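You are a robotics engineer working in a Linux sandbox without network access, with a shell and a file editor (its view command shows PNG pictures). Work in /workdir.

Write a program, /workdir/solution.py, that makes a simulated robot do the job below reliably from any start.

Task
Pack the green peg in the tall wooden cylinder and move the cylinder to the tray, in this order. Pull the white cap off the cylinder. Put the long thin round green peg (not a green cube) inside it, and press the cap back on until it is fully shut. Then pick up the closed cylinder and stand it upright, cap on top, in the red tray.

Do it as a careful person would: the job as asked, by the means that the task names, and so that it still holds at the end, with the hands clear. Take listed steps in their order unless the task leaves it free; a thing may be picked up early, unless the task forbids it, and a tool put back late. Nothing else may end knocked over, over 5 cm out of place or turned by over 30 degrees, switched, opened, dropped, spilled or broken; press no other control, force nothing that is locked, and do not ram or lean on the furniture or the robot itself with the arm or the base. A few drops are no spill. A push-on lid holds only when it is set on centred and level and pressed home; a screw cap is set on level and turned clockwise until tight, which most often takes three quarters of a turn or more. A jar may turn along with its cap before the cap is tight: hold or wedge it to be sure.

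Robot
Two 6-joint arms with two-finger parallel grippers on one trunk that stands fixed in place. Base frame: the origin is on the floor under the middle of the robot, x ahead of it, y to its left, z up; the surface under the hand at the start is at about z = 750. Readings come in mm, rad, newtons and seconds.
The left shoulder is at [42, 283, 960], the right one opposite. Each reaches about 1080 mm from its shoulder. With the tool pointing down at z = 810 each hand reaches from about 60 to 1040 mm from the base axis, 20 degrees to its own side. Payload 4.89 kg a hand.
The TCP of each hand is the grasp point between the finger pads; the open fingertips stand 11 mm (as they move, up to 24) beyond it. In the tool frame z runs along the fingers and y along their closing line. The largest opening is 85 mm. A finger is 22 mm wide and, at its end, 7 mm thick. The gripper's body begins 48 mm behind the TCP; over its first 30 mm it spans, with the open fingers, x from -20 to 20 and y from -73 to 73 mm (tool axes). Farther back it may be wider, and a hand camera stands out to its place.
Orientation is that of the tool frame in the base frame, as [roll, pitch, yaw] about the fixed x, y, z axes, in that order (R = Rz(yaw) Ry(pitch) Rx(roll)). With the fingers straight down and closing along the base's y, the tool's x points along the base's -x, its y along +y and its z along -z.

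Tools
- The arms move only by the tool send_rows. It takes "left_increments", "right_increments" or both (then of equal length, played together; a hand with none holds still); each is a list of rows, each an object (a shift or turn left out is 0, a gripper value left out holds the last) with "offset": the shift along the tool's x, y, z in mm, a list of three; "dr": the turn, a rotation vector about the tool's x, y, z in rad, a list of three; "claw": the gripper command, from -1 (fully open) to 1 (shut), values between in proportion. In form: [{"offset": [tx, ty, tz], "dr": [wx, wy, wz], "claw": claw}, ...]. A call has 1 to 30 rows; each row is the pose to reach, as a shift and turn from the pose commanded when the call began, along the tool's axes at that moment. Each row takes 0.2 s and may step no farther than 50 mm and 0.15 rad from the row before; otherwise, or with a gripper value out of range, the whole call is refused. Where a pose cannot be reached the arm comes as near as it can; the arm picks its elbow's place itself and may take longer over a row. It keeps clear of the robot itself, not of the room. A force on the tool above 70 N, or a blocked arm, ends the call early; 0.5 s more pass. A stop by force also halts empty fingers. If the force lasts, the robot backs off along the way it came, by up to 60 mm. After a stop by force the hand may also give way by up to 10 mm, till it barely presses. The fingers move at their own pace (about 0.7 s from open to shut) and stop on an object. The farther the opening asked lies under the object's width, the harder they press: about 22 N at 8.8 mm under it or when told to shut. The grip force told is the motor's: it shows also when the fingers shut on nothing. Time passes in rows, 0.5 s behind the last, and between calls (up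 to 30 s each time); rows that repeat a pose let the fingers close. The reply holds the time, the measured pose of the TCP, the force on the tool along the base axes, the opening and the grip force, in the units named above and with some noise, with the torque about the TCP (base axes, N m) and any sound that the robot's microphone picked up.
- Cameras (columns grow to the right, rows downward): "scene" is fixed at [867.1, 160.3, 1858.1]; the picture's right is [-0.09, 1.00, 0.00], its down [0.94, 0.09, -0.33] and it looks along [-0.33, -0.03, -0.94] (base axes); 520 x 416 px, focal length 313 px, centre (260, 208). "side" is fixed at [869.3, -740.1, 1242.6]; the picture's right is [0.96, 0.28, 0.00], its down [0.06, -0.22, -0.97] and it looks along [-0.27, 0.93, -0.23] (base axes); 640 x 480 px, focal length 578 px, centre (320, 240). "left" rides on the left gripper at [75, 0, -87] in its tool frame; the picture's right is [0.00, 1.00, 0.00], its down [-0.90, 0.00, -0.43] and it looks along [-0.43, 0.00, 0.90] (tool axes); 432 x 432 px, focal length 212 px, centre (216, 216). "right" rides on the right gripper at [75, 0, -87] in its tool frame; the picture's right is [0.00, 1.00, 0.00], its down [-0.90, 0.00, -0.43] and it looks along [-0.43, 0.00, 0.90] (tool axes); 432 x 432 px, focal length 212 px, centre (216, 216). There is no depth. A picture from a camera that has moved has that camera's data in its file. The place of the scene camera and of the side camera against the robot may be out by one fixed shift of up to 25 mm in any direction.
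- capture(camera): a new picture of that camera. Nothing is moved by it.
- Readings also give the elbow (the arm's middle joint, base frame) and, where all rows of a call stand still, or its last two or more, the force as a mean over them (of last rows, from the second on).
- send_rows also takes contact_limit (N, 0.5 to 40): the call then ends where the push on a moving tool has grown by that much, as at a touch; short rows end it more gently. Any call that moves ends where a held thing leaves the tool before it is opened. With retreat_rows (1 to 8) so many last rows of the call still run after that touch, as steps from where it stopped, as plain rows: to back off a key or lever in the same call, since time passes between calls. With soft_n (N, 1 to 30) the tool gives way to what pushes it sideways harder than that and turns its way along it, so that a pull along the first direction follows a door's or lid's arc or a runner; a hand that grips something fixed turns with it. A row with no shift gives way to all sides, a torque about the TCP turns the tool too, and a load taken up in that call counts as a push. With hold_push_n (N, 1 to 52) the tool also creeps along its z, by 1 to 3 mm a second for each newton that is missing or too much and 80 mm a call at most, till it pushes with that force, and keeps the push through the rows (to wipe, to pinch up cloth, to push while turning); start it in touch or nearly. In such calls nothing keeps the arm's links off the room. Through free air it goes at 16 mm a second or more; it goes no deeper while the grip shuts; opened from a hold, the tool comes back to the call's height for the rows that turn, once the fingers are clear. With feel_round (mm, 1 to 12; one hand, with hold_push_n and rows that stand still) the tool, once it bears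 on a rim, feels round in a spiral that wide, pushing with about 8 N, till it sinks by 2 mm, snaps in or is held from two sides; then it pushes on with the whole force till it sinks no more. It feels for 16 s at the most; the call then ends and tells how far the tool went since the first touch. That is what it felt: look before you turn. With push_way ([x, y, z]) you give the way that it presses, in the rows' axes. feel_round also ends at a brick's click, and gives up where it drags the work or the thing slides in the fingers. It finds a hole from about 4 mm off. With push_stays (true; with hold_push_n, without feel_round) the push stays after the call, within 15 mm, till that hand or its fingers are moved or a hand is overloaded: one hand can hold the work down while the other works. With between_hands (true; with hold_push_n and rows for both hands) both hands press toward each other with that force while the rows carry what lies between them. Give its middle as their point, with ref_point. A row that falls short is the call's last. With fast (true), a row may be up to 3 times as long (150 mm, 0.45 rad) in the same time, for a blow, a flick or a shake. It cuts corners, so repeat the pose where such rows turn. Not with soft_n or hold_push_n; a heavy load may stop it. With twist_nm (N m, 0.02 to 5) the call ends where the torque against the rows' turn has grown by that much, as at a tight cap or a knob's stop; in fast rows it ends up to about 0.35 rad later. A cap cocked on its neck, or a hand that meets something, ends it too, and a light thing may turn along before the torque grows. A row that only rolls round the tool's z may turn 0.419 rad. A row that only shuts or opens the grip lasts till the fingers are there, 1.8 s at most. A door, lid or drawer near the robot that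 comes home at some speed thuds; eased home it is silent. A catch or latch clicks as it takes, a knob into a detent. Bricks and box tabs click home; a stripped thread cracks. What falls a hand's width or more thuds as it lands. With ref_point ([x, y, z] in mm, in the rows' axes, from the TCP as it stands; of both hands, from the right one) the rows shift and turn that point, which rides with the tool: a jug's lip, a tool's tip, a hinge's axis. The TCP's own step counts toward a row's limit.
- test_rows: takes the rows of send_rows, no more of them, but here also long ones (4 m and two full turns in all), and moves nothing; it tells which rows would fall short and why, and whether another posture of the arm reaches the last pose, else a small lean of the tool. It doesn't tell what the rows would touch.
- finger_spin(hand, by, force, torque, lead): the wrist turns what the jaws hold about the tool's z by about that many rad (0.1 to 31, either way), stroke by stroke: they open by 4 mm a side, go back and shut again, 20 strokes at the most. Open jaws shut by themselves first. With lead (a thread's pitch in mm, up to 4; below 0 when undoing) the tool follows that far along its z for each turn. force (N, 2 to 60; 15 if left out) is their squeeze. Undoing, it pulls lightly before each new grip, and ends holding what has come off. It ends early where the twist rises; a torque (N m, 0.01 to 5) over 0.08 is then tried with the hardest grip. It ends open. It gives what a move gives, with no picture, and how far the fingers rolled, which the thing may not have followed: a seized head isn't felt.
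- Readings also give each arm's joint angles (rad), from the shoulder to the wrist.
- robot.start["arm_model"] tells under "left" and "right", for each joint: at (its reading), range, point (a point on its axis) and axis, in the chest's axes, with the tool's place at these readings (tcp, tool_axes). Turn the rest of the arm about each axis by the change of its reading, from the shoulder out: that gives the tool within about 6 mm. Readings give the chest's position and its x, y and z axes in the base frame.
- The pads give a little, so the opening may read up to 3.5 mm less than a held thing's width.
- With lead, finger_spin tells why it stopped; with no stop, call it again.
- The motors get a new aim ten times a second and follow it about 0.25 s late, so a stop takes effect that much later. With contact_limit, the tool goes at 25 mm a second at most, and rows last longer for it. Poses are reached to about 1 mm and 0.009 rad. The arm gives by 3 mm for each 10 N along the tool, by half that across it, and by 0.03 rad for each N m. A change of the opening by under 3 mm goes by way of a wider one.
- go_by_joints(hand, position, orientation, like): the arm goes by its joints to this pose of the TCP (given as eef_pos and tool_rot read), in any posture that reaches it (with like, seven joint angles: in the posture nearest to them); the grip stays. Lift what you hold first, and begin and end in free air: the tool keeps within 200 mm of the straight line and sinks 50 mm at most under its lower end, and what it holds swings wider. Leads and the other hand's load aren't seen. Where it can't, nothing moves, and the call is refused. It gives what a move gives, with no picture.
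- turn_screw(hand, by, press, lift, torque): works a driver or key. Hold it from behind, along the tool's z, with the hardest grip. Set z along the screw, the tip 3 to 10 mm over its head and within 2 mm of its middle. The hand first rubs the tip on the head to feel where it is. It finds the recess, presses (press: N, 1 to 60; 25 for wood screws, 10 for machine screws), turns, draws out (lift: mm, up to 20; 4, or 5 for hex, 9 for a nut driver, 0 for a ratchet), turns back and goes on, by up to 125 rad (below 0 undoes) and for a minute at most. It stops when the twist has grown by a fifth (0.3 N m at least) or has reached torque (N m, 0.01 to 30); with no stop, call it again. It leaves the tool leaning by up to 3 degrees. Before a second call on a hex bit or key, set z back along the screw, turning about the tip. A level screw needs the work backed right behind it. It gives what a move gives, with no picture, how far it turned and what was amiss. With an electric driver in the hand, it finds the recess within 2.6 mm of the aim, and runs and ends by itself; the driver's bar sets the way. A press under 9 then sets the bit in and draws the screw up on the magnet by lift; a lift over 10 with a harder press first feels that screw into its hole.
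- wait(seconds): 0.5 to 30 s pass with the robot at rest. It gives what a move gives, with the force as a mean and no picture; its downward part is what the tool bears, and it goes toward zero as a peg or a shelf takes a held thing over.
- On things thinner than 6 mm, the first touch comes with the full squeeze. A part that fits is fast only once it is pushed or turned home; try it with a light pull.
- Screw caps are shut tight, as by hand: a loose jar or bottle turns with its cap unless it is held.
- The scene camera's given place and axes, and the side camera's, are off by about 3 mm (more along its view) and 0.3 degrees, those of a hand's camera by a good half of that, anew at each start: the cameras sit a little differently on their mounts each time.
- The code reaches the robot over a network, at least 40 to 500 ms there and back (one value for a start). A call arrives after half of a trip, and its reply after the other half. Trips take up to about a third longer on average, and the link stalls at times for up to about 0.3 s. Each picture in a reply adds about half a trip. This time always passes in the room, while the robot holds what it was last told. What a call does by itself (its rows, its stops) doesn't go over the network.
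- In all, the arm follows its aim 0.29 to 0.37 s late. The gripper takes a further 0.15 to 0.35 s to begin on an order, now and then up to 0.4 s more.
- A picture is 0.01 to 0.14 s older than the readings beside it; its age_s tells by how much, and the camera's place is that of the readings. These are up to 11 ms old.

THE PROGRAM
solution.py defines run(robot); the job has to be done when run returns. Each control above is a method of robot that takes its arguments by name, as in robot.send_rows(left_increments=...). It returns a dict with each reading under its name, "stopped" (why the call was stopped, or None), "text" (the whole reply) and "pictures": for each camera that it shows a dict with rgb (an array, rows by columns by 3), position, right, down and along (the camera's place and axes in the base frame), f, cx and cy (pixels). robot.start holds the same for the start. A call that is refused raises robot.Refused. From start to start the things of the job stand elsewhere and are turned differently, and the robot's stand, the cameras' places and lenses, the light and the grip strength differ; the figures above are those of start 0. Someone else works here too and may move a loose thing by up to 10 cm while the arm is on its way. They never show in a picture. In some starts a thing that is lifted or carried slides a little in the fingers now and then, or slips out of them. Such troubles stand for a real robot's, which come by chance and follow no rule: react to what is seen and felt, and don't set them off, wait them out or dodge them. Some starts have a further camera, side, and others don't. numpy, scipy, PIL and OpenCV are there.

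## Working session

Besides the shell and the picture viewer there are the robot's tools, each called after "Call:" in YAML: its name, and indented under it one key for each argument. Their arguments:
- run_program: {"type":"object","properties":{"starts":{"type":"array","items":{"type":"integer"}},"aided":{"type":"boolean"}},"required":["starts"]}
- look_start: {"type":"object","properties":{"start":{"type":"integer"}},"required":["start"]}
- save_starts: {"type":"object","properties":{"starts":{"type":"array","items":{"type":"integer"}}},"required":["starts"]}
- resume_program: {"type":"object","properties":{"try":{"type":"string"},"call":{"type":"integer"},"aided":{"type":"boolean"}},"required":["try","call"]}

Start 0 reads:
time: 0.0
left_eef_pos: [409.8, 239.0, 1277.4]
left_tool_rot: [3.142, 0.0, -3.141]
left_contact_force: [-0.1, 1.0, -0.2]
left_ft_torque: [-0.02, -0.01, 0.0]
left_grip_width: 85.0
left_gripper_force: 0.0
left_joint angles: [0.131, -0.223, 0.0, 1.415, 1.192, 1.571, 0.131]
left_elbow: [-31.8, 425.2, 1376.3]
right_eef_pos: [370.3, -115.9, 1299.2]
right_tool_rot: [-3.141, 0.0, 3.141]
right_contact_force: [0.0, 0.3, 0.6]
right_ft_torque: [0.0, -0.03, 0.0]
right_grip_width: 85.2
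right_gripper_force: 0.0
right_joint angles: [0.461, -0.106, 0.0, 1.26, 1.154, 1.571, 0.461]
right_elbow: [16.7, -433.5, 1385.0]
chest position: [-0.1, 0.0, 960.0]
chest axes: [[1.0, 0.0, 0.0], [0.0, 1.0, 0.0], [0.0, 0.0, 1.0]]
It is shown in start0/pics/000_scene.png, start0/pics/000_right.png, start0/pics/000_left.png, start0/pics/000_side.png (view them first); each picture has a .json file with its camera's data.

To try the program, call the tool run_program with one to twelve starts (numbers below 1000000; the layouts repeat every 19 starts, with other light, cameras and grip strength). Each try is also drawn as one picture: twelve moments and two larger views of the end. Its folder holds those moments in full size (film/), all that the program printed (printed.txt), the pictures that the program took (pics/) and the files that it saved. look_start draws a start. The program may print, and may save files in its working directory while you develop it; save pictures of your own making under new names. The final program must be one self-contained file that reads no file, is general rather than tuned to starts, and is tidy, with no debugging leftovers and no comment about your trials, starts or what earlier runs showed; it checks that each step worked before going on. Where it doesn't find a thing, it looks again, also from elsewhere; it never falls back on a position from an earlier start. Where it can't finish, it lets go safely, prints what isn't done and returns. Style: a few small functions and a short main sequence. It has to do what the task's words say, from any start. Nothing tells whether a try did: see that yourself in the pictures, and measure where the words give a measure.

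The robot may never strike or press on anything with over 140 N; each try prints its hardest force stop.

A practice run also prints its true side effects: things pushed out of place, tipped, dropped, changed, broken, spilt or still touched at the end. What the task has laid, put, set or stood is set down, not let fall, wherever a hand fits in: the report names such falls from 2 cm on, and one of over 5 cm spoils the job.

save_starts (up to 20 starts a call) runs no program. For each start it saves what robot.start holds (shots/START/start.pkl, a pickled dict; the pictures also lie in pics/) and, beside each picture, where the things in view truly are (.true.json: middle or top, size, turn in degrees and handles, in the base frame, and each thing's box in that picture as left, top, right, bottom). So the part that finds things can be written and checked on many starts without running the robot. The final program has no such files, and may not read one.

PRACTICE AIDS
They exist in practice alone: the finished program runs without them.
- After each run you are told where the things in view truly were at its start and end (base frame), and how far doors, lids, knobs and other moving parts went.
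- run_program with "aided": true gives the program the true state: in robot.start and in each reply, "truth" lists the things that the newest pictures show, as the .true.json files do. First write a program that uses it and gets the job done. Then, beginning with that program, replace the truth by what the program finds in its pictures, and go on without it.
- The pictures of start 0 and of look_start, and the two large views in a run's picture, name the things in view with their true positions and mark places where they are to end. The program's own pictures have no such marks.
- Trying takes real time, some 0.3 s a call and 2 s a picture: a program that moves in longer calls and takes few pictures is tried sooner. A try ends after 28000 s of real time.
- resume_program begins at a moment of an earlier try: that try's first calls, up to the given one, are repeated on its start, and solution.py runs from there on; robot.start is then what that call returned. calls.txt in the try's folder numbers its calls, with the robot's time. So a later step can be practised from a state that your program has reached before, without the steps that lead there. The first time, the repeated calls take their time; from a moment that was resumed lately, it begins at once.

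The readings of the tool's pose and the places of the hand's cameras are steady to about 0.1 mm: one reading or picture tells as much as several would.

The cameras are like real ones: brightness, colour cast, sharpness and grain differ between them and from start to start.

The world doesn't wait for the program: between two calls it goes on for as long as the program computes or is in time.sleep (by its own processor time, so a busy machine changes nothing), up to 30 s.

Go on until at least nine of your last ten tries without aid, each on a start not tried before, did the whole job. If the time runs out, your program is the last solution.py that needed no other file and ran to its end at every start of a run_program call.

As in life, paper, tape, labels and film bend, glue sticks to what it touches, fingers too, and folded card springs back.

```bash
cd /workdir; ls -laR . | head -50; cat start0/pics/*.json; nproc; python3 -V
```

```text
.:
total 16
drwxr-xr-x  4 agent agent 4096 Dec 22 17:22 .
drwxr-xr-x 22 root  root  4096 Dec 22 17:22 ..
drwxr-xr-x  2 agent agent 4096 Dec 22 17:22 pics
drwxr-xr-x  3 agent agent 4096 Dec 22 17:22 start0

./pics:
total 8
drwxr-xr-x 2 agent agent 4096 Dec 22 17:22 .
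drwxr-xr-x 4 agent agent 4096 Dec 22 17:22 ..

./start0:
total 12
drwxr-xr-x 3 agent agent 4096 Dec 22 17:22 .
drwxr-xr-x 4 agent agent 4096 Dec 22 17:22 ..
drwxr-xr-x 2 agent agent 4096 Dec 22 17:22 pics

./start0/pics:
total 1156
drwxr-xr-x 2 agent agent   4096 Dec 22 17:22 .
drwxr-xr-x 3 agent agent   4096 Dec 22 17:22 ..
-rw-r--r-- 1 agent agent    195 Jan  1  1970 000_left.json
-rw-r--r-- 1 agent agent 228631 Jan  1  1970 000_left.png
-rw-r--r-- 1 agent agent    190 Jan  1  1970 000_right.json
-rw-r--r-- 1 agent agent 244560 Jan  1  1970 000_right.png
-rw-r--r-- 1 agent agent    196 Jan  1  1970 000_scene.json
-rw-r--r-- 1 agent agent 266203 Jan  1  1970 000_scene.png
-rw-r--r-- 1 agent agent    196 Jan  1  1970 000_side.json
-rw-r--r-- 1 agent agent 416428 Jan  1  1970 000_side.png
{"position": [335.2, 239.6, 1364.4], "right": [-0.0006, 1.0, -0.0005], "down": [0.9018, 0.0009, 0.4321], "along": [0.4321, -0.0002, -0.9018], "f": 211.9, "cx": 216.0, "cy": 216.0, "age_s": 0.047}{"position": [295.5, -116.0, 1387.4], "right": [-0.0005, 1.0, -0.0], "down": [0.902, 0.0004, 0.4319], "along": [0.4319, 0.0002, -0.902], "f": 211.9, "cx": 216.0, "cy": 216.0, "age_s": 0.026}{"position": [867.1, 160.3, 1858.1], "right": [-0.0916, 0.9958, 0.0], "down": [0.9399, 0.0865, -0.3302], "along": [-0.3288, -0.0303, -0.9439], "f": 313.0, "cx": 260.0, "cy": 208.0, "age_s": 0.025}{"position": [869.3, -740.1, 1242.6], "right": [0.9603, 0.2788, 0.0], "down": [0.0642, -0.2211, -0.9731], "along": [-0.2713, 0.9346, -0.2302], "f": 578.5, "cx": 320.0, "cy": 240.0, "age_s": 0.036}2
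Python 3.13.15
```

View /workdir/start0/pics/000_scene.png

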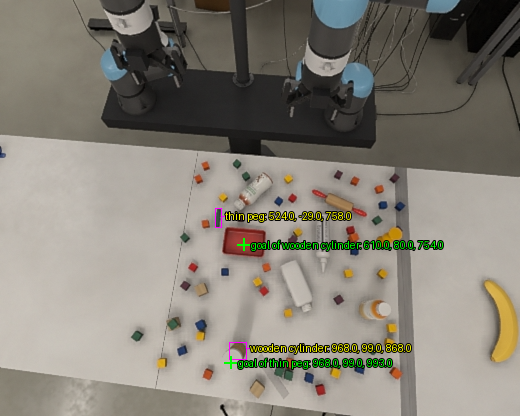

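View /workdir/start0/pics/000_right.png

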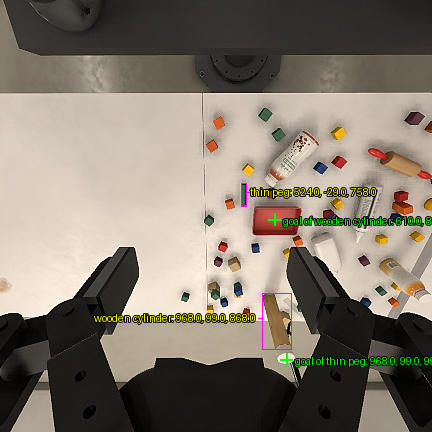

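View /workdir/start0/pics/000_left.png

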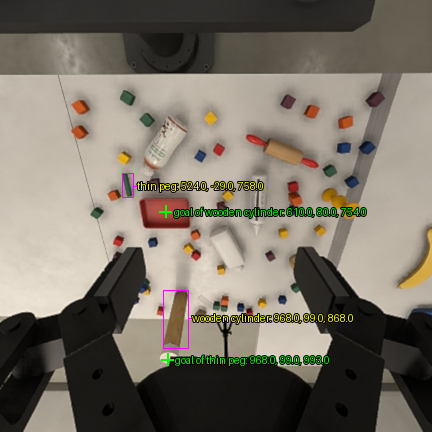

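View /workdir/start0/pics/000_side.png

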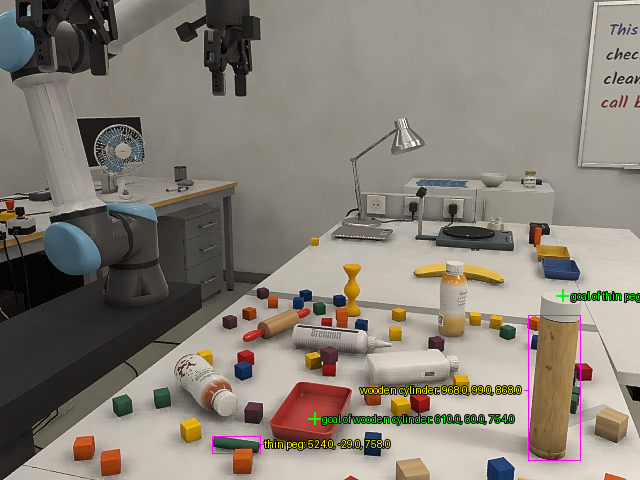

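Call:
save_starts:
  starts: [0,1,2,3,4,5,6,7,8,9,10,11,12,13,14,15,16,17,18]

```text
shots/0: start.pkl, pics/000_scene.true.json, pics/000_right.true.json, pics/000_left.true.json, pics/000_side.true.json
shots/1: start.pkl, pics/000_scene.true.json, pics/000_right.true.json, pics/000_left.true.json, pics/000_side.true.json
shots/2: start.pkl, pics/000_scene.true.json, pics/000_right.true.json, pics/000_left.true.json, pics/000_side.true.json
shots/3: start.pkl, pics/000_scene.true.json, pics/000_right.true.json, pics/000_left.true.json, pics/000_side.true.json
shots/4: start.pkl, pics/000_scene.true.json, pics/000_right.true.json, pics/000_left.true.json, pics/000_side.true.json
shots/5: start.pkl, pics/000_scene.true.json, pics/000_right.true.json, pics/000_left.true.json, pics/000_side.true.json
shots/6: start.pkl, pics/000_scene.true.json, pics/000_right.true.json, pics/000_left.true.json, pics/000_side.true.json
shots/7: start.pkl, pics/000_scene.true.json, pics/000_right.true.json, pics/000_left.true.json, pics/000_side.true.json
shots/8: start.pkl, pics/000_scene.true.json, pics/000_right.true.json, pics/000_left.true.json, pics/000_side.true.json
shots/9: start.pkl, pics/000_scene.true.json, pics/000_right.true.json, pics/000_left.true.json, pics/000_side.true.json
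shots/10: start.pkl, pics/000_scene.true.json, pics/000_right.true.json, pics/000_left.true.json, pics/000_side.true.json
shots/11: start.pkl, pics/000_scene.true.json, pics/000_right.true.json, pics/000_left.true.json, pics/000_side.true.json
shots/12: start.pkl, pics/000_scene.true.json, pics/000_right.true.json, pics/000_left.true.json, pics/000_side.true.json
shots/13: start.pkl, pics/000_scene.true.json, pics/000_right.true.json, pics/000_left.true.json, pics/000_side.true.json
shots/14: start.pkl, pics/000_scene.true.json, pics/000_right.true.json, pics/000_left.true.json, pics/000_side.true.json
shots/15: start.pkl, pics/000_scene.true.json, pics/000_right.true.json, pics/000_left.true.json, pics/000_side.true.json
shots/16: start.pkl, pics/000_scene.true.json, pics/000_right.true.json, pics/000_left.true.json, pics/000_side.true.json
shots/17: start.pkl, pics/000_scene.true.json, pics/000_right.true.json, pics/000_left.true.json, pics/000_side.true.json
shots/18: start.pkl, pics/000_scene.true.json, pics/000_right.true.json, pics/000_left.true.json, pics/000_side.true.json
```

```bash
cd /workdir; ls shots/0 shots/0/pics; cat shots/0/pics/*.true.json; echo; python3 -c "
import pickle
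s=pickle.load(open('shots/0/start.pkl','rb'))
for k,v in s.items():
    if k=='pictures':
        for c,p in v.items(): print(c,{a:(b if a!='rgb' else b.shape) for a,b in p.items()})
    else: print(k,repr(v))
"
```

```text
shots/0:
pics
start.pkl

shots/0/pics:
000_left.json
000_left.png
000_left.true.json
000_right.json
000_right.png
000_right.true.json
000_scene.json
000_scene.png
000_scene.true.json
000_side.json
000_side.png
000_side.true.json
{"time_s": 0.0, "things": [{"name": "wooden cylinder", "centre": [968.0, 99.0, 868.0], "size": [52.0, 52.0, 236.0], "yaw": -57.0, "tilt": 0, "foot_top_z": [750.0, 986.0], "box": [163, 290, 188, 348]}, {"name": "thin peg", "centre": [524.0, -29.0, 758.0], "size": [16.0, 16.0, 70.0], "yaw": -87.0, "tilt": 90, "foot_top_z": [747.0, 769.0], "box": [122, 173, 133, 197]}, {"name": "tray red", "top": [610.0, 80.0, 754.0], "size": [136.0, 86.0], "yaw": 90.0}]}{"time_s": 0.0, "things": [{"name": "wooden cylinder", "centre": [968.0, 99.0, 868.0], "size": [52.0, 52.0, 236.0], "yaw": -57.0, "tilt": 0, "foot_top_z": [750.0, 986.0], "box": [262, 293, 291, 349]}, {"name": "thin peg", "centre": [524.0, -29.0, 758.0], "size": [16.0, 16.0, 70.0], "yaw": -87.0, "tilt": 90, "foot_top_z": [747.0, 769.0], "box": [241, 183, 246, 206]}, {"name": "tray red", "top": [610.0, 80.0, 754.0], "size": [136.0, 86.0], "yaw": 90.0}]}{"time_s": 0.0, "things": [{"name": "wooden cylinder", "centre": [968.0, 99.0, 868.0], "size": [52.0, 52.0, 236.0], "yaw": -57.0, "tilt": 0, "foot_top_z": [750.0, 986.0], "box": [229, 342, 246, 359]}, {"name": "thin peg", "centre": [524.0, -29.0, 758.0], "size": [16.0, 16.0, 70.0], "yaw": -87.0, "tilt": 90, "foot_top_z": [747.0, 769.0], "box": [215, 208, 221, 227]}, {"name": "tray red", "top": [610.0, 80.0, 754.0], "size": [136.0,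 86.0], "yaw": 90.0}]}{"time_s": 0.0, "things": [{"name": "wooden cylinder", "centre": [968.0, 99.0, 868.0], "size": [52.0, 52.0, 236.0], "yaw": -57.0, "tilt": 0, "foot_top_z": [750.0, 986.0], "box": [528, 315, 580, 460]}, {"name": "thin peg", "centre": [524.0, -29.0, 758.0], "size": [16.0, 16.0, 70.0], "yaw": -87.0, "tilt": 90, "foot_top_z": [747.0, 769.0], "box": [212, 436, 260, 453]}, {"name": "tray red", "top": [610.0, 80.0, 754.0], "size": [136.0, 86.0], "yaw": 90.0}]}
stopped None
text 'time: 0.0\nleft_eef_pos: [409.8, 239.0, 1277.4]\nleft_tool_rot: [3.142, 0.0, -3.141]\nleft_contact_force: [-0.1, 1.0, -0.2]\nleft_ft_torque: [-0.02, -0.01, 0.0]\nleft_grip_width: 85.0\nleft_gripper_force: 0.0\nleft_joint angles: [0.131, -0.223, 0.0, 1.415, 1.192, 1.571, 0.131]\nleft_elbow: [-31.8, 425.2, 1376.3]\nright_eef_pos: [370.3, -115.9, 1299.2]\nright_tool_rot: [-3.141, 0.0, 3.141]\nright_contact_force: [0.0, 0.3, 0.6]\nright_ft_torque: [0.0, -0.03, 0.0]\nright_grip_width: 85.2\nright_gripper_force: 0.0\nright_joint angles: [0.461, -0.106, 0.0, 1.26, 1.154, 1.571, 0.461]\nright_elbow: [16.7, -433.5, 1385.0]\nchest position: [-0.1, 0.0, 960.0]\nchest axes: [[1.0, 0.0, 0.0], [0.0, 1.0, 0.0], [0.0, 0.0, 1.0]]'
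time 0.0
left_eef_pos [409.8, 239.0, 1277.4]
left_tool_rot [3.142, 0.0, -3.141]
left_contact_force [-0.1, 1.0, -0.2]
left_ft_torque [-0.02, -0.01, 0.0]
left_grip_width 85.0
left_gripper_force 0.0
left_joint angles [0.131, -0.223, 0.0, 1.415, 1.192, 1.571, 0.131]
left_elbow [-31.8, 425.2, 1376.3]
right_eef_pos [370.3, -115.9, 1299.2]
right_tool_rot [-3.141, 0.0, 3.141]
right_contact_force [0.0, 0.3, 0.6]
right_ft_torque [0.0, -0.03, 0.0]
right_grip_width 85.2
right_gripper_force 0.0
right_joint angles [0.461, -0.106, 0.0, 1.26, 1.154, 1.571, 0.461]
right_elbow [16.7, -433.5, 1385.0]
chest position [-0.1, 0.0, 960.0]
chest axes [[1.0, 0.0, 0.0], [0.0, 1.0, 0.0], [0.0, 0.0, 1.0]]
scene {'position': array([ 867.1,  160.3, 1858.1]), 'right': array([-0.0916,  0.9958,  0.    ]), 'down': array([ 0.9399,  0.0865, -0.3302]), 'along': array([-0.3288, -0.0303, -0.9439]), 'f': 313.0, 'cx': 260.0, 'cy': 208.0, 'age_s': 0.025, 'rgb': (416, 520, 3)}
right {'position': array([ 295.5, -116. , 1387.4]), 'right': array([-5.e-04,  1.e+00, -0.e+00]), 'down': array([9.020e-01, 4.000e-04, 4.319e-01]), 'along': array([ 4.319e-01,  2.000e-04, -9.020e-01]), 'f': 211.9, 'cx': 216.0, 'cy': 216.0, 'age_s': 0.026, 'rgb': (432, 432, 3)}
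left {'position': array([ 335.2,  239.6, 1364.4]), 'right': array([-6.e-04,  1.e+00, -5.e-04]), 'down': array([9.018e-01, 9.000e-04, 4.321e-01]), 'along': array([ 4.321e-01, -2.000e-04, -9.018e-01]), 'f': 211.9, 'cx': 216.0, 'cy': 216.0, 'age_s': 0.047, 'rgb': (432, 432, 3)}
side {'position': array([ 869.3, -740.1, 1242.6]), 'right': array([0.9603, 0.2788, 0.    ]), 'down': array([ 0.0642, -0.2211, -0.9731]), 'along': array([-0.2713,  0.9346, -0.2302]), 'f': 578.5, 'cx': 320.0, 'cy': 240.0, 'age_s': 0.036, 'rgb': (480, 640, 3)}
arm_model {'left': {'at': [0.13055, -0.2227, 0.0, 1.41476, 1.19223, 1.57045, 0.13055], 'range': [[-2.96706, 2.96706], [-1.65806, 1.95477], [0.0, 0.0], [0.03491, 2.86234], [-1.15192, 4.76475], [-2.96706, 2.96706], [-3.05433, 3.05433]], 'point': [[60.0, 420.0, 0.0], [42.0, 283.2, 0.0], [42.0, 283.2, 0.0], [-34.0, 425.3, 414.5], [327.1, 377.9, 559.4], [310.6, 251.9, 559.4], [409.8, 238.9, 459.5]], 'axis': [[0.0, 0.0, -1.0], [0.1302, 0.9915, 0.0], [0.0, 0.0, 0.0], [0.1302, 0.9915, 0.0], [-0.1302, -0.9915, 0.0], [0.9915, -0.1302, 0.0002], [-0.0001, 0.0003, 1.0]], 'slides': [False, False, False, False, False, False, False], 'tcp': [409.8, 238.9, 317.4], 'tool_axes': [[-1.0, 0.0, -0.0001], [0.0, 1.0, -0.0003], [0.0001, -0.0003, -1.0]]}, 'right': {'at': [0.46147, -0.10664, 0.0, 1.26083, 1.15419, 1.5708, 0.46147], 'range': [[-2.96706, 2.96706], [-1.65806, 1.95477], [0.0, 0.0], [0.03491, 2.86234], [-1.15192, 4.76475], [-2.96706, 2.96706], [-3.05433, 3.05433]], 'point': [[60.0, -420.0, 0.0], [-1.5, -296.4, 0.0], [-1.5, -296.4, 0.0], [16.4, -433.9, 422.6], [337.3, -274.3, 581.2], [280.8, -160.5, 581.2], [370.3, -116.0, 481.2]], 'axis': [[0.0, 0.0, 1.0], [-0.4453, 0.8954, 0.0], [0.0, 0.0, 0.0], [-0.4453, 0.8954, 0.0], [0.4453, -0.8954, 0.0], [-0.8954, -0.4453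, -0.0001], [0.0001, 0.0001, -1.0]], 'slides': [False, False, False, False, False, False, False], 'tcp': [370.3, -116.0, 339.2], 'tool_axes': [[-1.0, -0.0001, -0.0001], [-0.0001, 1.0, 0.0001], [0.0001, 0.0001, -1.0]]}}
```

```bash
cd /workdir; python3 -c "
import pickle,json,glob
import numpy as np
from PIL import Image
for i in range(19):
    s=pickle.load(open(f'shots/{i}/start.pkl','rb'))
    T={}
    for f in glob.glob(f'shots/{i}/pics/*.true.json'):
        for t in json.load(open(f))['things']:
            T[t['name']]=t
    print(i,list(s['pictures']),s['left_eef_pos'],s['right_eef_pos'],s['chest position'], s['left_tool_rot'], s['right_tool_rot'])
    for n,t in T.items(): print('    ',{k:v for k,v in t.items() if k!='box'})
    print('   scene', s['pictures']['scene']['position'],s['pictures']['scene']['f'], s['pictures']['left']['f'],s['pictures']['right']['f'])
"
```

```text
0 ['scene', 'right', 'left', 'side'] [409.8, 239.0, 1277.4] [370.3, -115.9, 1299.2] [-0.1, 0.0, 960.0] [3.142, 0.0, -3.141] [-3.141, 0.0, 3.141]
     {'name': 'wooden cylinder', 'centre': [968.0, 99.0, 868.0], 'size': [52.0, 52.0, 236.0], 'yaw': -57.0, 'tilt': 0, 'foot_top_z': [750.0, 986.0]}
     {'name': 'thin peg', 'centre': [524.0, -29.0, 758.0], 'size': [16.0, 16.0, 70.0], 'yaw': -87.0, 'tilt': 90, 'foot_top_z': [747.0, 769.0]}
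     {'name': 'tray red', 'top': [610.0, 80.0, 754.0], 'size': [136.0, 86.0], 'yaw': 90.0}
   scene [ 867.1  160.3 1858.1] 313.0 211.9 211.9
1 ['scene', 'right', 'left', 'side'] [347.7, 172.1, 1296.4] [451.3, -147.1, 1222.2] [-0.0, 0.1, 959.9] [3.141, 0.0, 3.142] [3.141, 0.002, -3.141]
     {'name': 'wooden cylinder', 'centre': [1022.0, 94.0, 868.0], 'size': [52.0, 52.0, 236.0], 'yaw': 133.0, 'tilt': 0, 'foot_top_z': [750.0, 986.0]}
     {'name': 'thin peg', 'centre': [574.0, -29.0, 758.0], 'size': [16.0, 16.0, 70.0], 'yaw': -87.0, 'tilt': 90, 'foot_top_z': [747.0, 769.0]}
     {'name': 'tray red', 'top': [660.0, 80.0, 754.0], 'size': [136.0, 86.0], 'yaw': 90.0}
   scene [ 622.4  -24.7 1917.8] 354.7 211.9 211.9
2 ['scene', 'right', 'left', 'side'] [361.2, 141.4, 1278.4] [501.9, -249.8, 1217.4] [0.0, -0.0, 959.8] [-3.142, 0.0, -3.142] [3.141, 0.0, 3.141]
     {'name': 'wooden cylinder', 'centre': [739.0, -57.0, 868.0], 'size': [52.0, 52.0, 236.0], 'yaw': 25.0, 'tilt': 0, 'foot_top_z': [750.0, 986.0]}
     {'name': 'thin peg', 'centre': [624.0, -29.0, 758.0], 'size': [16.0, 16.0, 70.0], 'yaw': -87.0, 'tilt': 90, 'foot_top_z': [747.0, 769.0]}
     {'name': 'tray red', 'top': [710.0, 80.0, 754.0], 'size': [136.0, 86.0], 'yaw': 90.0}
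     {'name': 'white cylinder cap', 'centre': [739.0, -57.0, 977.0], 'size': [53.0, 53.0, 27.0], 'yaw': 25.0, 'tilt': 0, 'foot_top_z': [963.0, 990.0]}
   scene [ 646.3  -59.1 1828.8] 475.2 211.9 211.9
3 ['scene', 'right', 'left', 'side'] [502.3, 249.0, 1218.5] [443.0, -169.3, 1247.1] [-0.0, -0.0, 959.9] [-3.141, 0.0, 3.141] [3.142, 0.0, -3.141]
     {'name': 'wooden cylinder', 'centre': [802.0, 74.0, 868.0], 'size': [52.0, 52.0, 236.0], 'yaw': -142.0, 'tilt': 0, 'foot_top_z': [750.0, 986.0]}
     {'name': 'thin peg', 'centre': [524.0, -28.0, 758.0], 'size': [16.0, 16.0, 70.0], 'yaw': -87.0, 'tilt': 90, 'foot_top_z': [747.0, 769.0]}
     {'name': 'tray red', 'top': [625.0, 61.0, 754.0], 'size': [136.0, 86.0], 'yaw': -93.0}
     {'name': 'white cylinder cap', 'centre': [802.0, 74.0, 977.0], 'size': [53.0, 53.0, 27.0], 'yaw': -142.0, 'tilt': 0, 'foot_top_z': [963.0, 990.0]}
     {'name': 'cube', 'centre': [590.0, 253.0, 787.0], 'size': [25.0, 25.0, 25.0], 'yaw': 148.0, 'tilt': 0, 'foot_top_z': [775.0, 800.0]}
   scene [ 777.7   55.8 1804.1] 511.1 211.9 211.9
4 ['scene', 'right', 'left', 'side'] [509.4, 373.3, 1234.0] [445.5, -163.3, 1232.8] [0.1, -0.0, 959.9] [3.141, 0.0, -3.141] [-3.142, 0.002, -3.141]
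     {'name': 'wooden cylinder', 'centre': [977.0, 176.0, 868.0], 'size': [52.0, 52.0, 236.0], 'yaw': 162.0, 'tilt': 0, 'foot_top_z': [750.0, 986.0]}
     {'name': 'thin peg', 'centre': [574.0, -29.0, 758.0], 'size': [16.0, 16.0, 70.0], 'yaw': -87.0, 'tilt': 90, 'foot_top_z': [747.0, 769.0]}
     {'name': 'tray red', 'top': [660.0, 80.0, 754.0], 'size': [136.0, 86.0], 'yaw': 90.0}
   scene [ 841.1  239.8 1855.6] 368.3 211.9 211.9
5 ['scene', 'right', 'left', 'side'] [420.6, 219.1, 1262.5] [366.6, -127.3, 1272.0] [0.0, 0.2, 960.0] [-3.142, 0.0, 3.142] [3.141, 0.0, 3.142]
     {'name': 'wooden cylinder', 'centre': [921.0, 41.0, 868.0], 'size': [52.0, 52.0, 236.0], 'yaw': 0.0, 'tilt': 0, 'foot_top_z': [750.0, 986.0]}
     {'name': 'thin peg', 'centre': [574.0, -79.0, 758.0], 'size': [16.0, 16.0, 70.0], 'yaw': -87.0, 'tilt': 90, 'foot_top_z': [747.0, 769.0]}
     {'name': 'tray red', 'top': [660.0, 30.0, 754.0], 'size': [136.0, 86.0], 'yaw': 90.0}
   scene [ 849.     6.6 1832.4] 360.4 211.9 211.9
6 ['scene', 'right', 'left', 'side'] [417.6, 225.0, 1278.7] [358.3, -148.7, 1283.3] [-0.1, -0.1, 960.1] [-3.142, 0.0, -3.141] [3.139, 0.0, 3.141]
     {'name': 'wooden cylinder', 'centre': [847.0, 117.0, 868.0], 'size': [52.0, 52.0, 236.0], 'yaw': 80.0, 'tilt': 0, 'foot_top_z': [750.0, 986.0]}
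     {'name': 'thin peg', 'centre': [524.0, -29.0, 758.0], 'size': [16.0, 16.0, 70.0], 'yaw': -87.0, 'tilt': 90, 'foot_top_z': [747.0, 769.0]}
     {'name': 'tray red', 'top': [610.0, 80.0, 754.0], 'size': [136.0, 86.0], 'yaw': 90.0}
   scene [ 775.5  -37.  1830.8] 452.8 211.9 211.9
7 ['scene', 'right', 'left', 'side'] [470.4, 304.9, 1208.0] [370.8, -114.9, 1276.9] [0.1, 0.0, 960.0] [3.141, 0.0, 3.142] [-3.141, 0.0, 3.142]
     {'name': 'wooden cylinder', 'centre': [1010.0, 132.0, 868.0], 'size': [52.0, 52.0, 236.0], 'yaw': -171.0, 'tilt': 0, 'foot_top_z': [750.0, 986.0]}
     {'name': 'thin peg', 'centre': [574.0, 21.0, 758.0], 'size': [16.0, 16.0, 70.0], 'yaw': -87.0, 'tilt': 90, 'foot_top_z': [747.0, 769.0]}
     {'name': 'tray red', 'top': [660.0, 130.0, 754.0], 'size': [136.0, 86.0], 'yaw': 90.0}
     {'name': 'cube', 'centre': [472.0, 293.0, 762.0], 'size': [25.0, 25.0, 25.0], 'yaw': 147.0, 'tilt': 0, 'foot_top_z': [750.0, 775.0]}
   scene [ 774.4  -67.6 1887.8] 390.3 211.9 211.9
8 ['scene', 'right', 'left', 'side'] [527.8, 297.3, 1210.9] [358.0, -149.8, 1294.2] [0.0, 0.1, 960.1] [3.141, 0.0, -3.141] [3.138, 0.0, 3.142]
     {'name': 'wooden cylinder', 'centre': [915.0, 72.0, 868.0], 'size': [52.0, 52.0, 236.0], 'yaw': 161.0, 'tilt': 0, 'foot_top_z': [750.0, 986.0]}
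     {'name': 'thin peg', 'centre': [624.0, -29.0, 758.0], 'size': [16.0, 16.0, 70.0], 'yaw': -87.0, 'tilt': 90, 'foot_top_z': [747.0, 769.0]}
     {'name': 'tray red', 'top': [710.0, 80.0, 754.0], 'size': [136.0, 86.0], 'yaw': 90.0}
   scene [ 615.4  417.4 1841.1] 514.5 211.9 211.9
9 ['scene', 'right', 'left', 'side'] [336.6, 193.1, 1302.5] [514.9, -221.2, 1208.4] [0.0, 0.0, 960.1] [-3.141, 0.0, -3.142] [-3.141, 0.0, 3.142]
     {'name': 'wooden cylinder', 'centre': [968.0, 128.0, 868.0], 'size': [52.0, 52.0, 236.0], 'yaw': 172.0, 'tilt': 0, 'foot_top_z': [750.0, 986.0]}
     {'name': 'thin peg', 'centre': [574.0, -79.0, 758.0], 'size': [16.0, 16.0, 70.0], 'yaw': -87.0, 'tilt': 90, 'foot_top_z': [747.0, 769.0]}
     {'name': 'tray red', 'top': [660.0, 30.0, 754.0], 'size': [136.0, 86.0], 'yaw': 90.0}
   scene [ 991.3   12.6 1865.7] 364.2 211.9 211.9
10 ['scene', 'right', 'left', 'side'] [418.4, 223.6, 1270.7] [373.6, -105.6, 1299.6] [-0.3, 0.0, 959.9] [-3.142, 0.0, 3.141] [-3.141, 0.0, -3.142]
     {'name': 'wooden cylinder', 'centre': [907.0, 101.0, 868.0], 'size': [52.0, 52.0, 236.0], 'yaw': 88.0, 'tilt': 0, 'foot_top_z': [750.0, 986.0]}
     {'name': 'thin peg', 'centre': [524.0, -29.0, 758.0], 'size': [16.0, 16.0, 70.0], 'yaw': -87.0, 'tilt': 90, 'foot_top_z': [747.0, 769.0]}
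     {'name': 'tray red', 'top': [610.0, 80.0, 754.0], 'size': [136.0, 86.0], 'yaw': 90.0}
   scene [ 824.9   49.4 1846.2] 375.8 211.9 211.9
11 ['scene', 'right', 'left', 'side'] [446.9, 159.0, 1221.7] [364.8, -132.6, 1277.9] [0.1, 0.0, 960.2] [-3.141, 0.0, -3.141] [3.141, 0.0, -3.141]
     {'name': 'wooden cylinder', 'centre': [933.0, 39.0, 868.0], 'size': [52.0, 52.0, 236.0], 'yaw': -143.0, 'tilt': 0, 'foot_top_z': [750.0, 986.0]}
     {'name': 'thin peg', 'centre': [574.0, -29.0, 758.0], 'size': [16.0, 16.0, 70.0], 'yaw': -87.0, 'tilt': 90, 'foot_top_z': [747.0, 769.0]}
     {'name': 'tray red', 'top': [685.0, 43.0, 754.0], 'size': [136.0, 86.0], 'yaw': 95.0}
     {'name': 'hazelnut drink bottle', 'centre': [464.0, 93.0, 779.0], 'size': [59.0, 59.0, 162.0], 'yaw': -129.0, 'tilt': 90, 'foot_top_z': [737.0, 820.0]}
   scene [ 568.6   30.6 1858.7] 477.4 211.9 211.9
12 ['scene', 'right', 'left', 'side'] [482.1, 286.1, 1234.4] [460.3, -115.4, 1205.5] [0.0, -0.0, 960.1] [-3.141, 0.0, 3.141] [-3.141, 0.002, -3.141]
     {'name': 'wooden cylinder', 'centre': [893.0, 161.0, 868.0], 'size': [52.0, 52.0, 236.0], 'yaw': 126.0, 'tilt': 0, 'foot_top_z': [750.0, 986.0]}
     {'name': 'thin peg', 'centre': [574.0, 21.0, 758.0], 'size': [16.0, 16.0, 70.0], 'yaw': -87.0, 'tilt': 90, 'foot_top_z': [747.0, 769.0]}
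     {'name': 'tray red', 'top': [692.0, 96.0, 754.0], 'size': [136.0, 86.0], 'yaw': 90.0}
     {'name': 'cube', 'centre': [426.0, -75.0, 762.0], 'size': [25.0, 25.0, 25.0], 'yaw': 123.0, 'tilt': 0, 'foot_top_z': [750.0, 775.0]}
   scene [ 724.3  263.3 1829. ] 571.5 211.9 211.9
13 ['scene', 'right', 'left', 'side'] [351.2, 165.0, 1292.6] [372.4, -109.3, 1250.4] [0.1, -0.1, 960.1] [3.141, 0.0, -3.141] [-3.141, 0.0, -3.142]
     {'name': 'wooden cylinder', 'centre': [999.0, 64.0, 868.0], 'size': [52.0, 52.0, 236.0], 'yaw': -65.0, 'tilt': 0, 'foot_top_z': [750.0, 986.0]}
     {'name': 'thin peg', 'centre': [574.0, -79.0, 758.0], 'size': [16.0, 16.0, 70.0], 'yaw': -87.0, 'tilt': 90, 'foot_top_z': [747.0, 769.0]}
     {'name': 'tray red', 'top': [660.0, 30.0, 754.0], 'size': [136.0, 86.0], 'yaw': 90.0}
   scene [ 818.5  118.  1883.4] 341.6 211.9 211.9
14 ['scene', 'right', 'left', 'side'] [431.0, 197.5, 1265.4] [490.4, -271.7, 1211.6] [-0.1, 0.1, 960.1] [3.142, 0.0, -3.141] [3.141, 0.0, 3.141]
     {'name': 'wooden cylinder', 'centre': [700.0, -53.0, 868.0], 'size': [52.0, 52.0, 236.0], 'yaw': -74.0, 'tilt': 0, 'foot_top_z': [750.0, 986.0]}
     {'name': 'thin peg', 'centre': [574.0, -29.0, 758.0], 'size': [16.0, 16.0, 70.0], 'yaw': -87.0, 'tilt': 90, 'foot_top_z': [747.0, 769.0]}
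     {'name': 'tray red', 'top': [660.0, 80.0, 754.0], 'size': [136.0, 86.0], 'yaw': 90.0}
     {'name': 'white cylinder cap', 'centre': [700.0, -53.0, 977.0], 'size': [53.0, 53.0, 27.0], 'yaw': -74.0, 'tilt': 0, 'foot_top_z': [963.0, 990.0]}
   scene [ 284.1  -91.3 1767.3] 478.6 211.9 211.9
15 ['scene', 'right', 'left', 'side'] [366.4, 127.7, 1278.4] [370.1, -116.5, 1276.4] [0.2, -0.0, 959.9] [-3.141, 0.0, 3.141] [-3.141, 0.0, -3.141]
     {'name': 'wooden cylinder', 'centre': [959.0, 27.0, 868.0], 'size': [52.0, 52.0, 236.0], 'yaw': -164.0, 'tilt': 0, 'foot_top_z': [750.0, 986.0]}
     {'name': 'thin peg', 'centre': [574.0, -79.0, 758.0], 'size': [16.0, 16.0, 70.0], 'yaw': -87.0, 'tilt': 90, 'foot_top_z': [747.0, 769.0]}
     {'name': 'tray red', 'top': [660.0, 30.0, 754.0], 'size': [136.0, 86.0], 'yaw': 90.0}
   scene [ 802.8 -186.  1838.1] 444.7 211.9 211.9
16 ['scene', 'right', 'left', 'side'] [434.3, 190.3, 1232.3] [459.1, -119.4, 1203.8] [-0.1, 0.1, 959.9] [3.141, 0.0, 3.141] [3.142, 0.002, 3.141]
     {'name': 'wooden cylinder', 'centre': [946.0, 99.0, 868.0], 'size': [52.0, 52.0, 236.0], 'yaw': 56.0, 'tilt': 0, 'foot_top_z': [750.0, 986.0]}
     {'name': 'thin peg', 'centre': [574.0, -79.0, 758.0], 'size': [16.0, 16.0, 70.0], 'yaw': -87.0, 'tilt': 90, 'foot_top_z': [747.0, 769.0]}
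     {'name': 'tray red', 'top': [660.0, 30.0, 754.0], 'size': [136.0, 86.0], 'yaw': 90.0}
     {'name': 'bottle cap', 'centre': [523.0, -6.0, 778.0], 'size': [37.0, 37.0, 16.0], 'yaw': -129.0, 'tilt': 90, 'foot_top_z': [752.0, 805.0]}
     {'name': 'cube', 'centre': [426.0, -175.0, 762.0], 'size': [25.0, 25.0, 25.0], 'yaw': 123.0, 'tilt': 0, 'foot_top_z': [750.0, 775.0]}
   scene [ 704.7  -47.4 1865.7] 463.3 211.9 211.9
17 ['scene', 'right', 'left', 'side'] [477.1, 294.2, 1217.4] [458.3, -122.3, 1207.4] [-0.0, -0.1, 960.0] [3.142, 0.0, -3.141] [-3.142, 0.0, -3.142]
     {'name': 'wooden cylinder', 'centre': [860.0, 75.0, 868.0], 'size': [52.0, 52.0, 236.0], 'yaw': 178.0, 'tilt': 0, 'foot_top_z': [750.0, 986.0]}
     {'name': 'thin peg', 'centre': [524.0, -29.0, 758.0], 'size': [16.0, 16.0, 70.0], 'yaw': -87.0, 'tilt': 90, 'foot_top_z': [747.0, 769.0]}
     {'name': 'tray red', 'top': [610.0, 80.0, 754.0], 'size': [136.0, 86.0], 'yaw': 90.0}
     {'name': 'cube', 'centre': [590.0, 253.0, 787.0], 'size': [25.0, 25.0, 25.0], 'yaw': 148.0, 'tilt': 0, 'foot_top_z': [775.0, 800.0]}
   scene [ 580.   -99.8 1835.6] 570.6 211.9 211.9
18 ['scene', 'right', 'left', 'side'] [389.5, 270.6, 1305.9] [381.5, -71.9, 1271.0] [-0.1, 0.1, 960.0] [-3.142, 0.0, 3.141] [3.142, 0.0, -3.141]
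     {'name': 'wooden cylinder', 'centre': [966.0, 185.0, 868.0], 'size': [52.0, 52.0, 236.0], 'yaw': -11.0, 'tilt': 0, 'foot_top_z': [750.0, 986.0]}
     {'name': 'thin peg', 'centre': [574.0, 21.0, 758.0], 'size': [16.0, 16.0, 70.0], 'yaw': -87.0, 'tilt': 90, 'foot_top_z': [747.0, 769.0]}
     {'name': 'tray red', 'top': [660.0, 130.0, 754.0], 'size': [136.0, 86.0], 'yaw': 90.0}
   scene [ 848.8  220.  1854.1] 298.3 211.9 211.9
```

```bash
cd /workdir; mkdir -p my; python3 -c "
import pickle
import numpy as np
from PIL import Image, ImageDraw
S=[pickle.load(open(f'shots/{i}/start.pkl','rb')) for i in range(19)]
for g in range(4):
    im=Image.new('RGB',(520*3,416*2))
    for k in range(6):
        i=g*6+k
        if i<19:
            a=Image.fromarray(S[i]['pictures']['scene']['rgb']); ImageDraw.Draw(a).text((5,5),str(i),fill=(255,255,0))
            im.paste(a,(520*(k%3),416*(k//3)))
    im.save(f'my/scene{g}.png')
"
```

```text
(no output)
```

View /workdir/my/scene0.png

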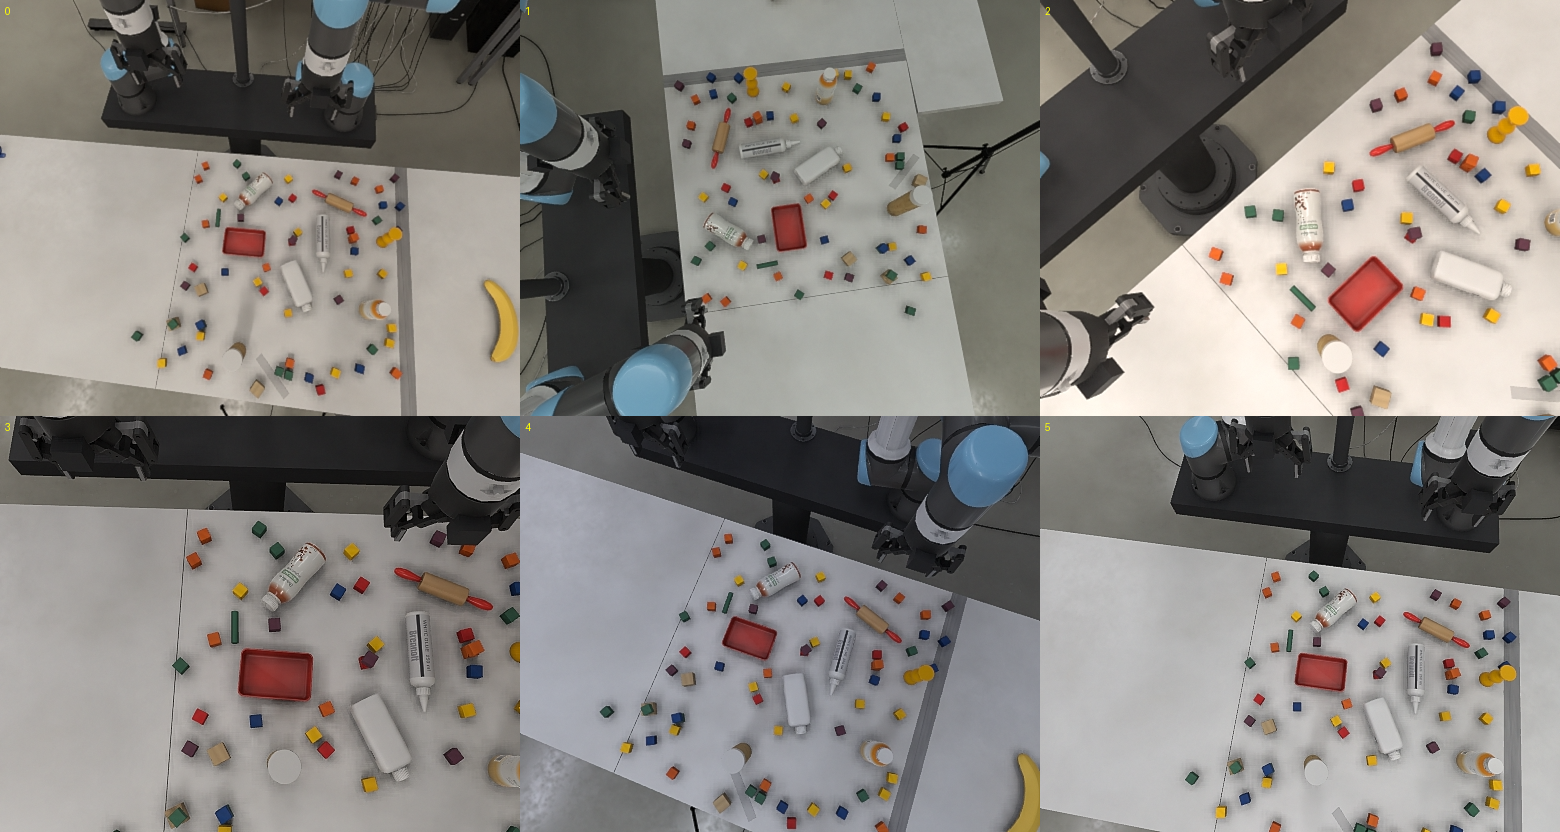

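View /workdir/my/scene1.png

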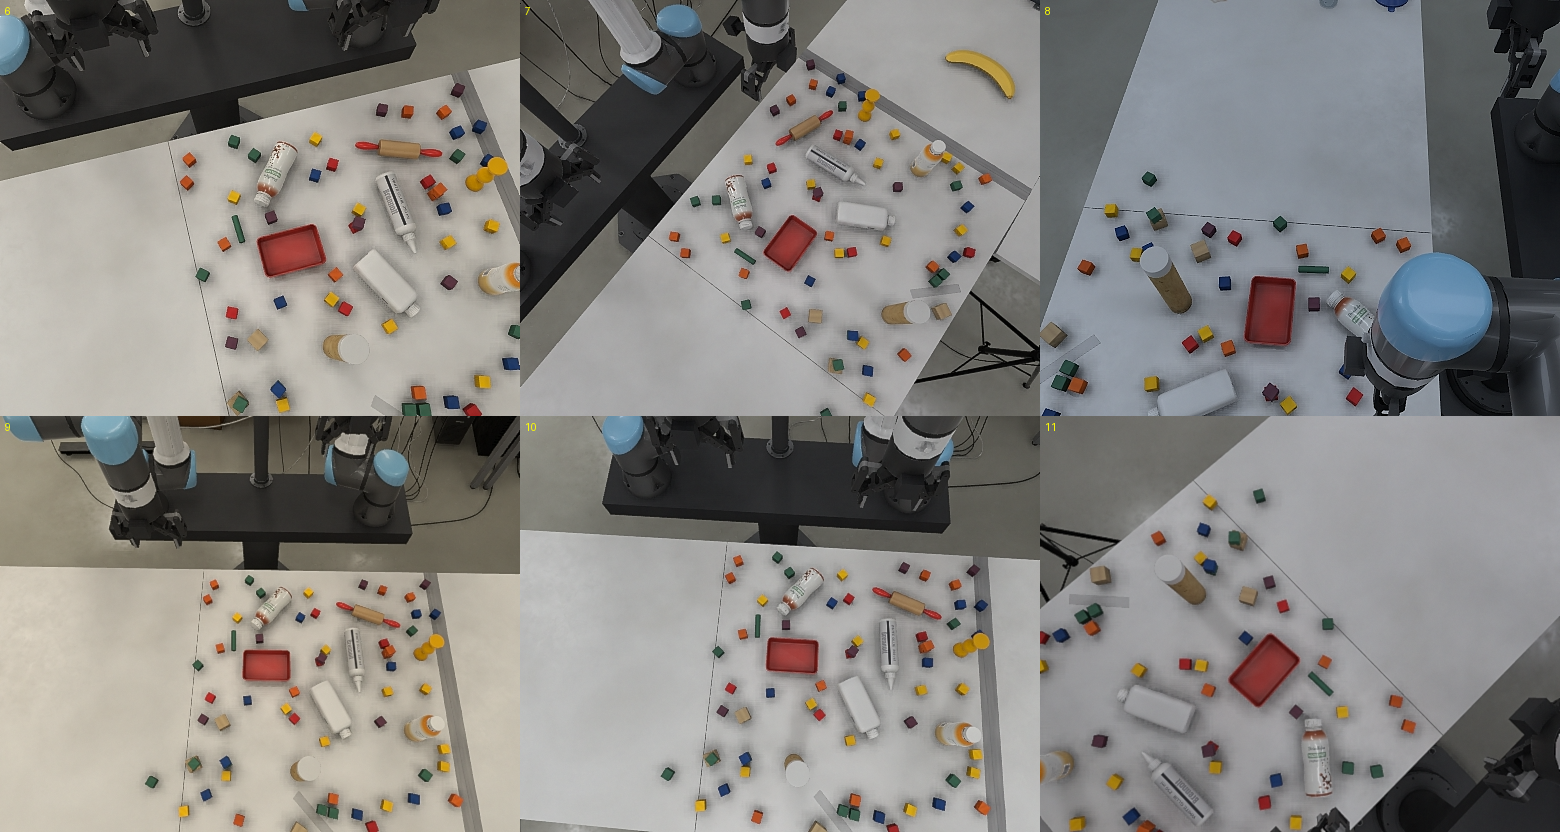

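View /workdir/my/scene2.png

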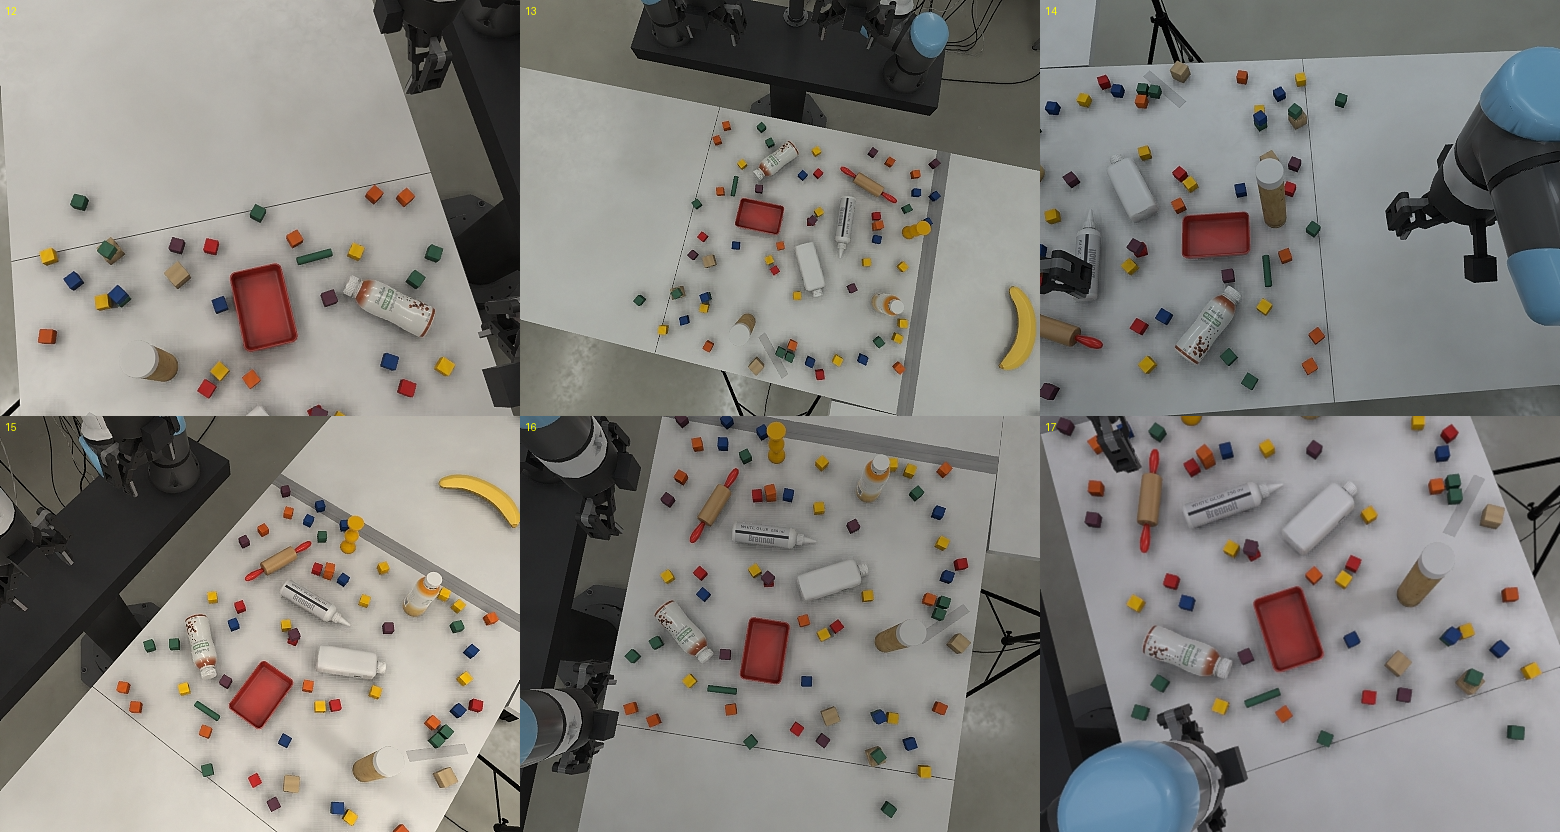

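```bash
cd /workdir; python3 -c "
import pickle
import numpy as np
from PIL import Image, ImageDraw
S=[pickle.load(open(f'shots/{i}/start.pkl','rb')) for i in range(19)]
im=Image.new('RGB',(640*3,480*2))
for k,i in enumerate([1,2,3,8,14,17]):
    a=Image.fromarray(S[i]['pictures']['side']['rgb']); ImageDraw.Draw(a).text((5,5),str(i),fill=(255,255,0))
    im.paste(a,(640*(k%3),480*(k//3)))
im.save(f'my/side.png')
im=Image.new('RGB',(432*4,432*2))
for k,i in enumerate([1,2,3,14]):
  for j,c in enumerate(['left','right']):
    a=Image.fromarray(S[i]['pictures'][c]['rgb']); ImageDraw.Draw(a).text((5,5),str(i),fill=(255,255,0))
    im.paste(a,(432*k,432*j))
im.save(f'my/hands.png')
for i in range(19): print(i,S[i]['pictures']['side']['position'],S[i]['pictures']['side']['f'],S[i]['pictures']['side']['rgb'].shape)
a=Image.fromarray(S[0]['pictures']['side']['rgb']).crop((480,270,640,480)).resize((800,1050),Image.LANCZOS); a.save('my/c0.png')
"
```

```text
0 [ 869.3 -740.1 1242.6] 578.5 (480, 640, 3)
1 [1104.2  782.6 1181.5] 541.8 (480, 640, 3)
2 [ 946.   604.3 1285.8] 452.4 (480, 640, 3)
3 [ 200.3 -635.2 1273.7] 536.8 (480, 640, 3)
4 [ 928.2 -663.8 1283.6] 557.8 (480, 640, 3)
5 [ 831.9  808.1 1285.7] 573.5 (480, 640, 3)
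6 [1046.2  699.6 1175.6] 498.8 (480, 640, 3)
7 [1013.4 -655.1 1334.7] 549.2 (480, 640, 3)
8 [1225.6 1117.6 1330.1] 659.4 (480, 640, 3)
9 [1296.8  600.6 1167.3] 507.4 (480, 640, 3)
10 [1366.3  374.5 1198.5] 490.3 (480, 640, 3)
11 [ 119.9 -603.4 1196. ] 538.7 (480, 640, 3)
12 [1050.9 -588.1 1230.6] 524.8 (480, 640, 3)
13 [ 166.2  661.7 1320.7] 573.2 (480, 640, 3)
14 [  93.8 -658.  1187.9] 617.4 (480, 640, 3)
15 [ 698.6  796.7 1308.1] 560.6 (480, 640, 3)
16 [ 952.5  786.  1250. ] 561.2 (480, 640, 3)
17 [1122.2 -494.5 1247.6] 516.3 (480, 640, 3)
18 [ 901.9 -696.  1205.3] 579.3 (480, 640, 3)
```

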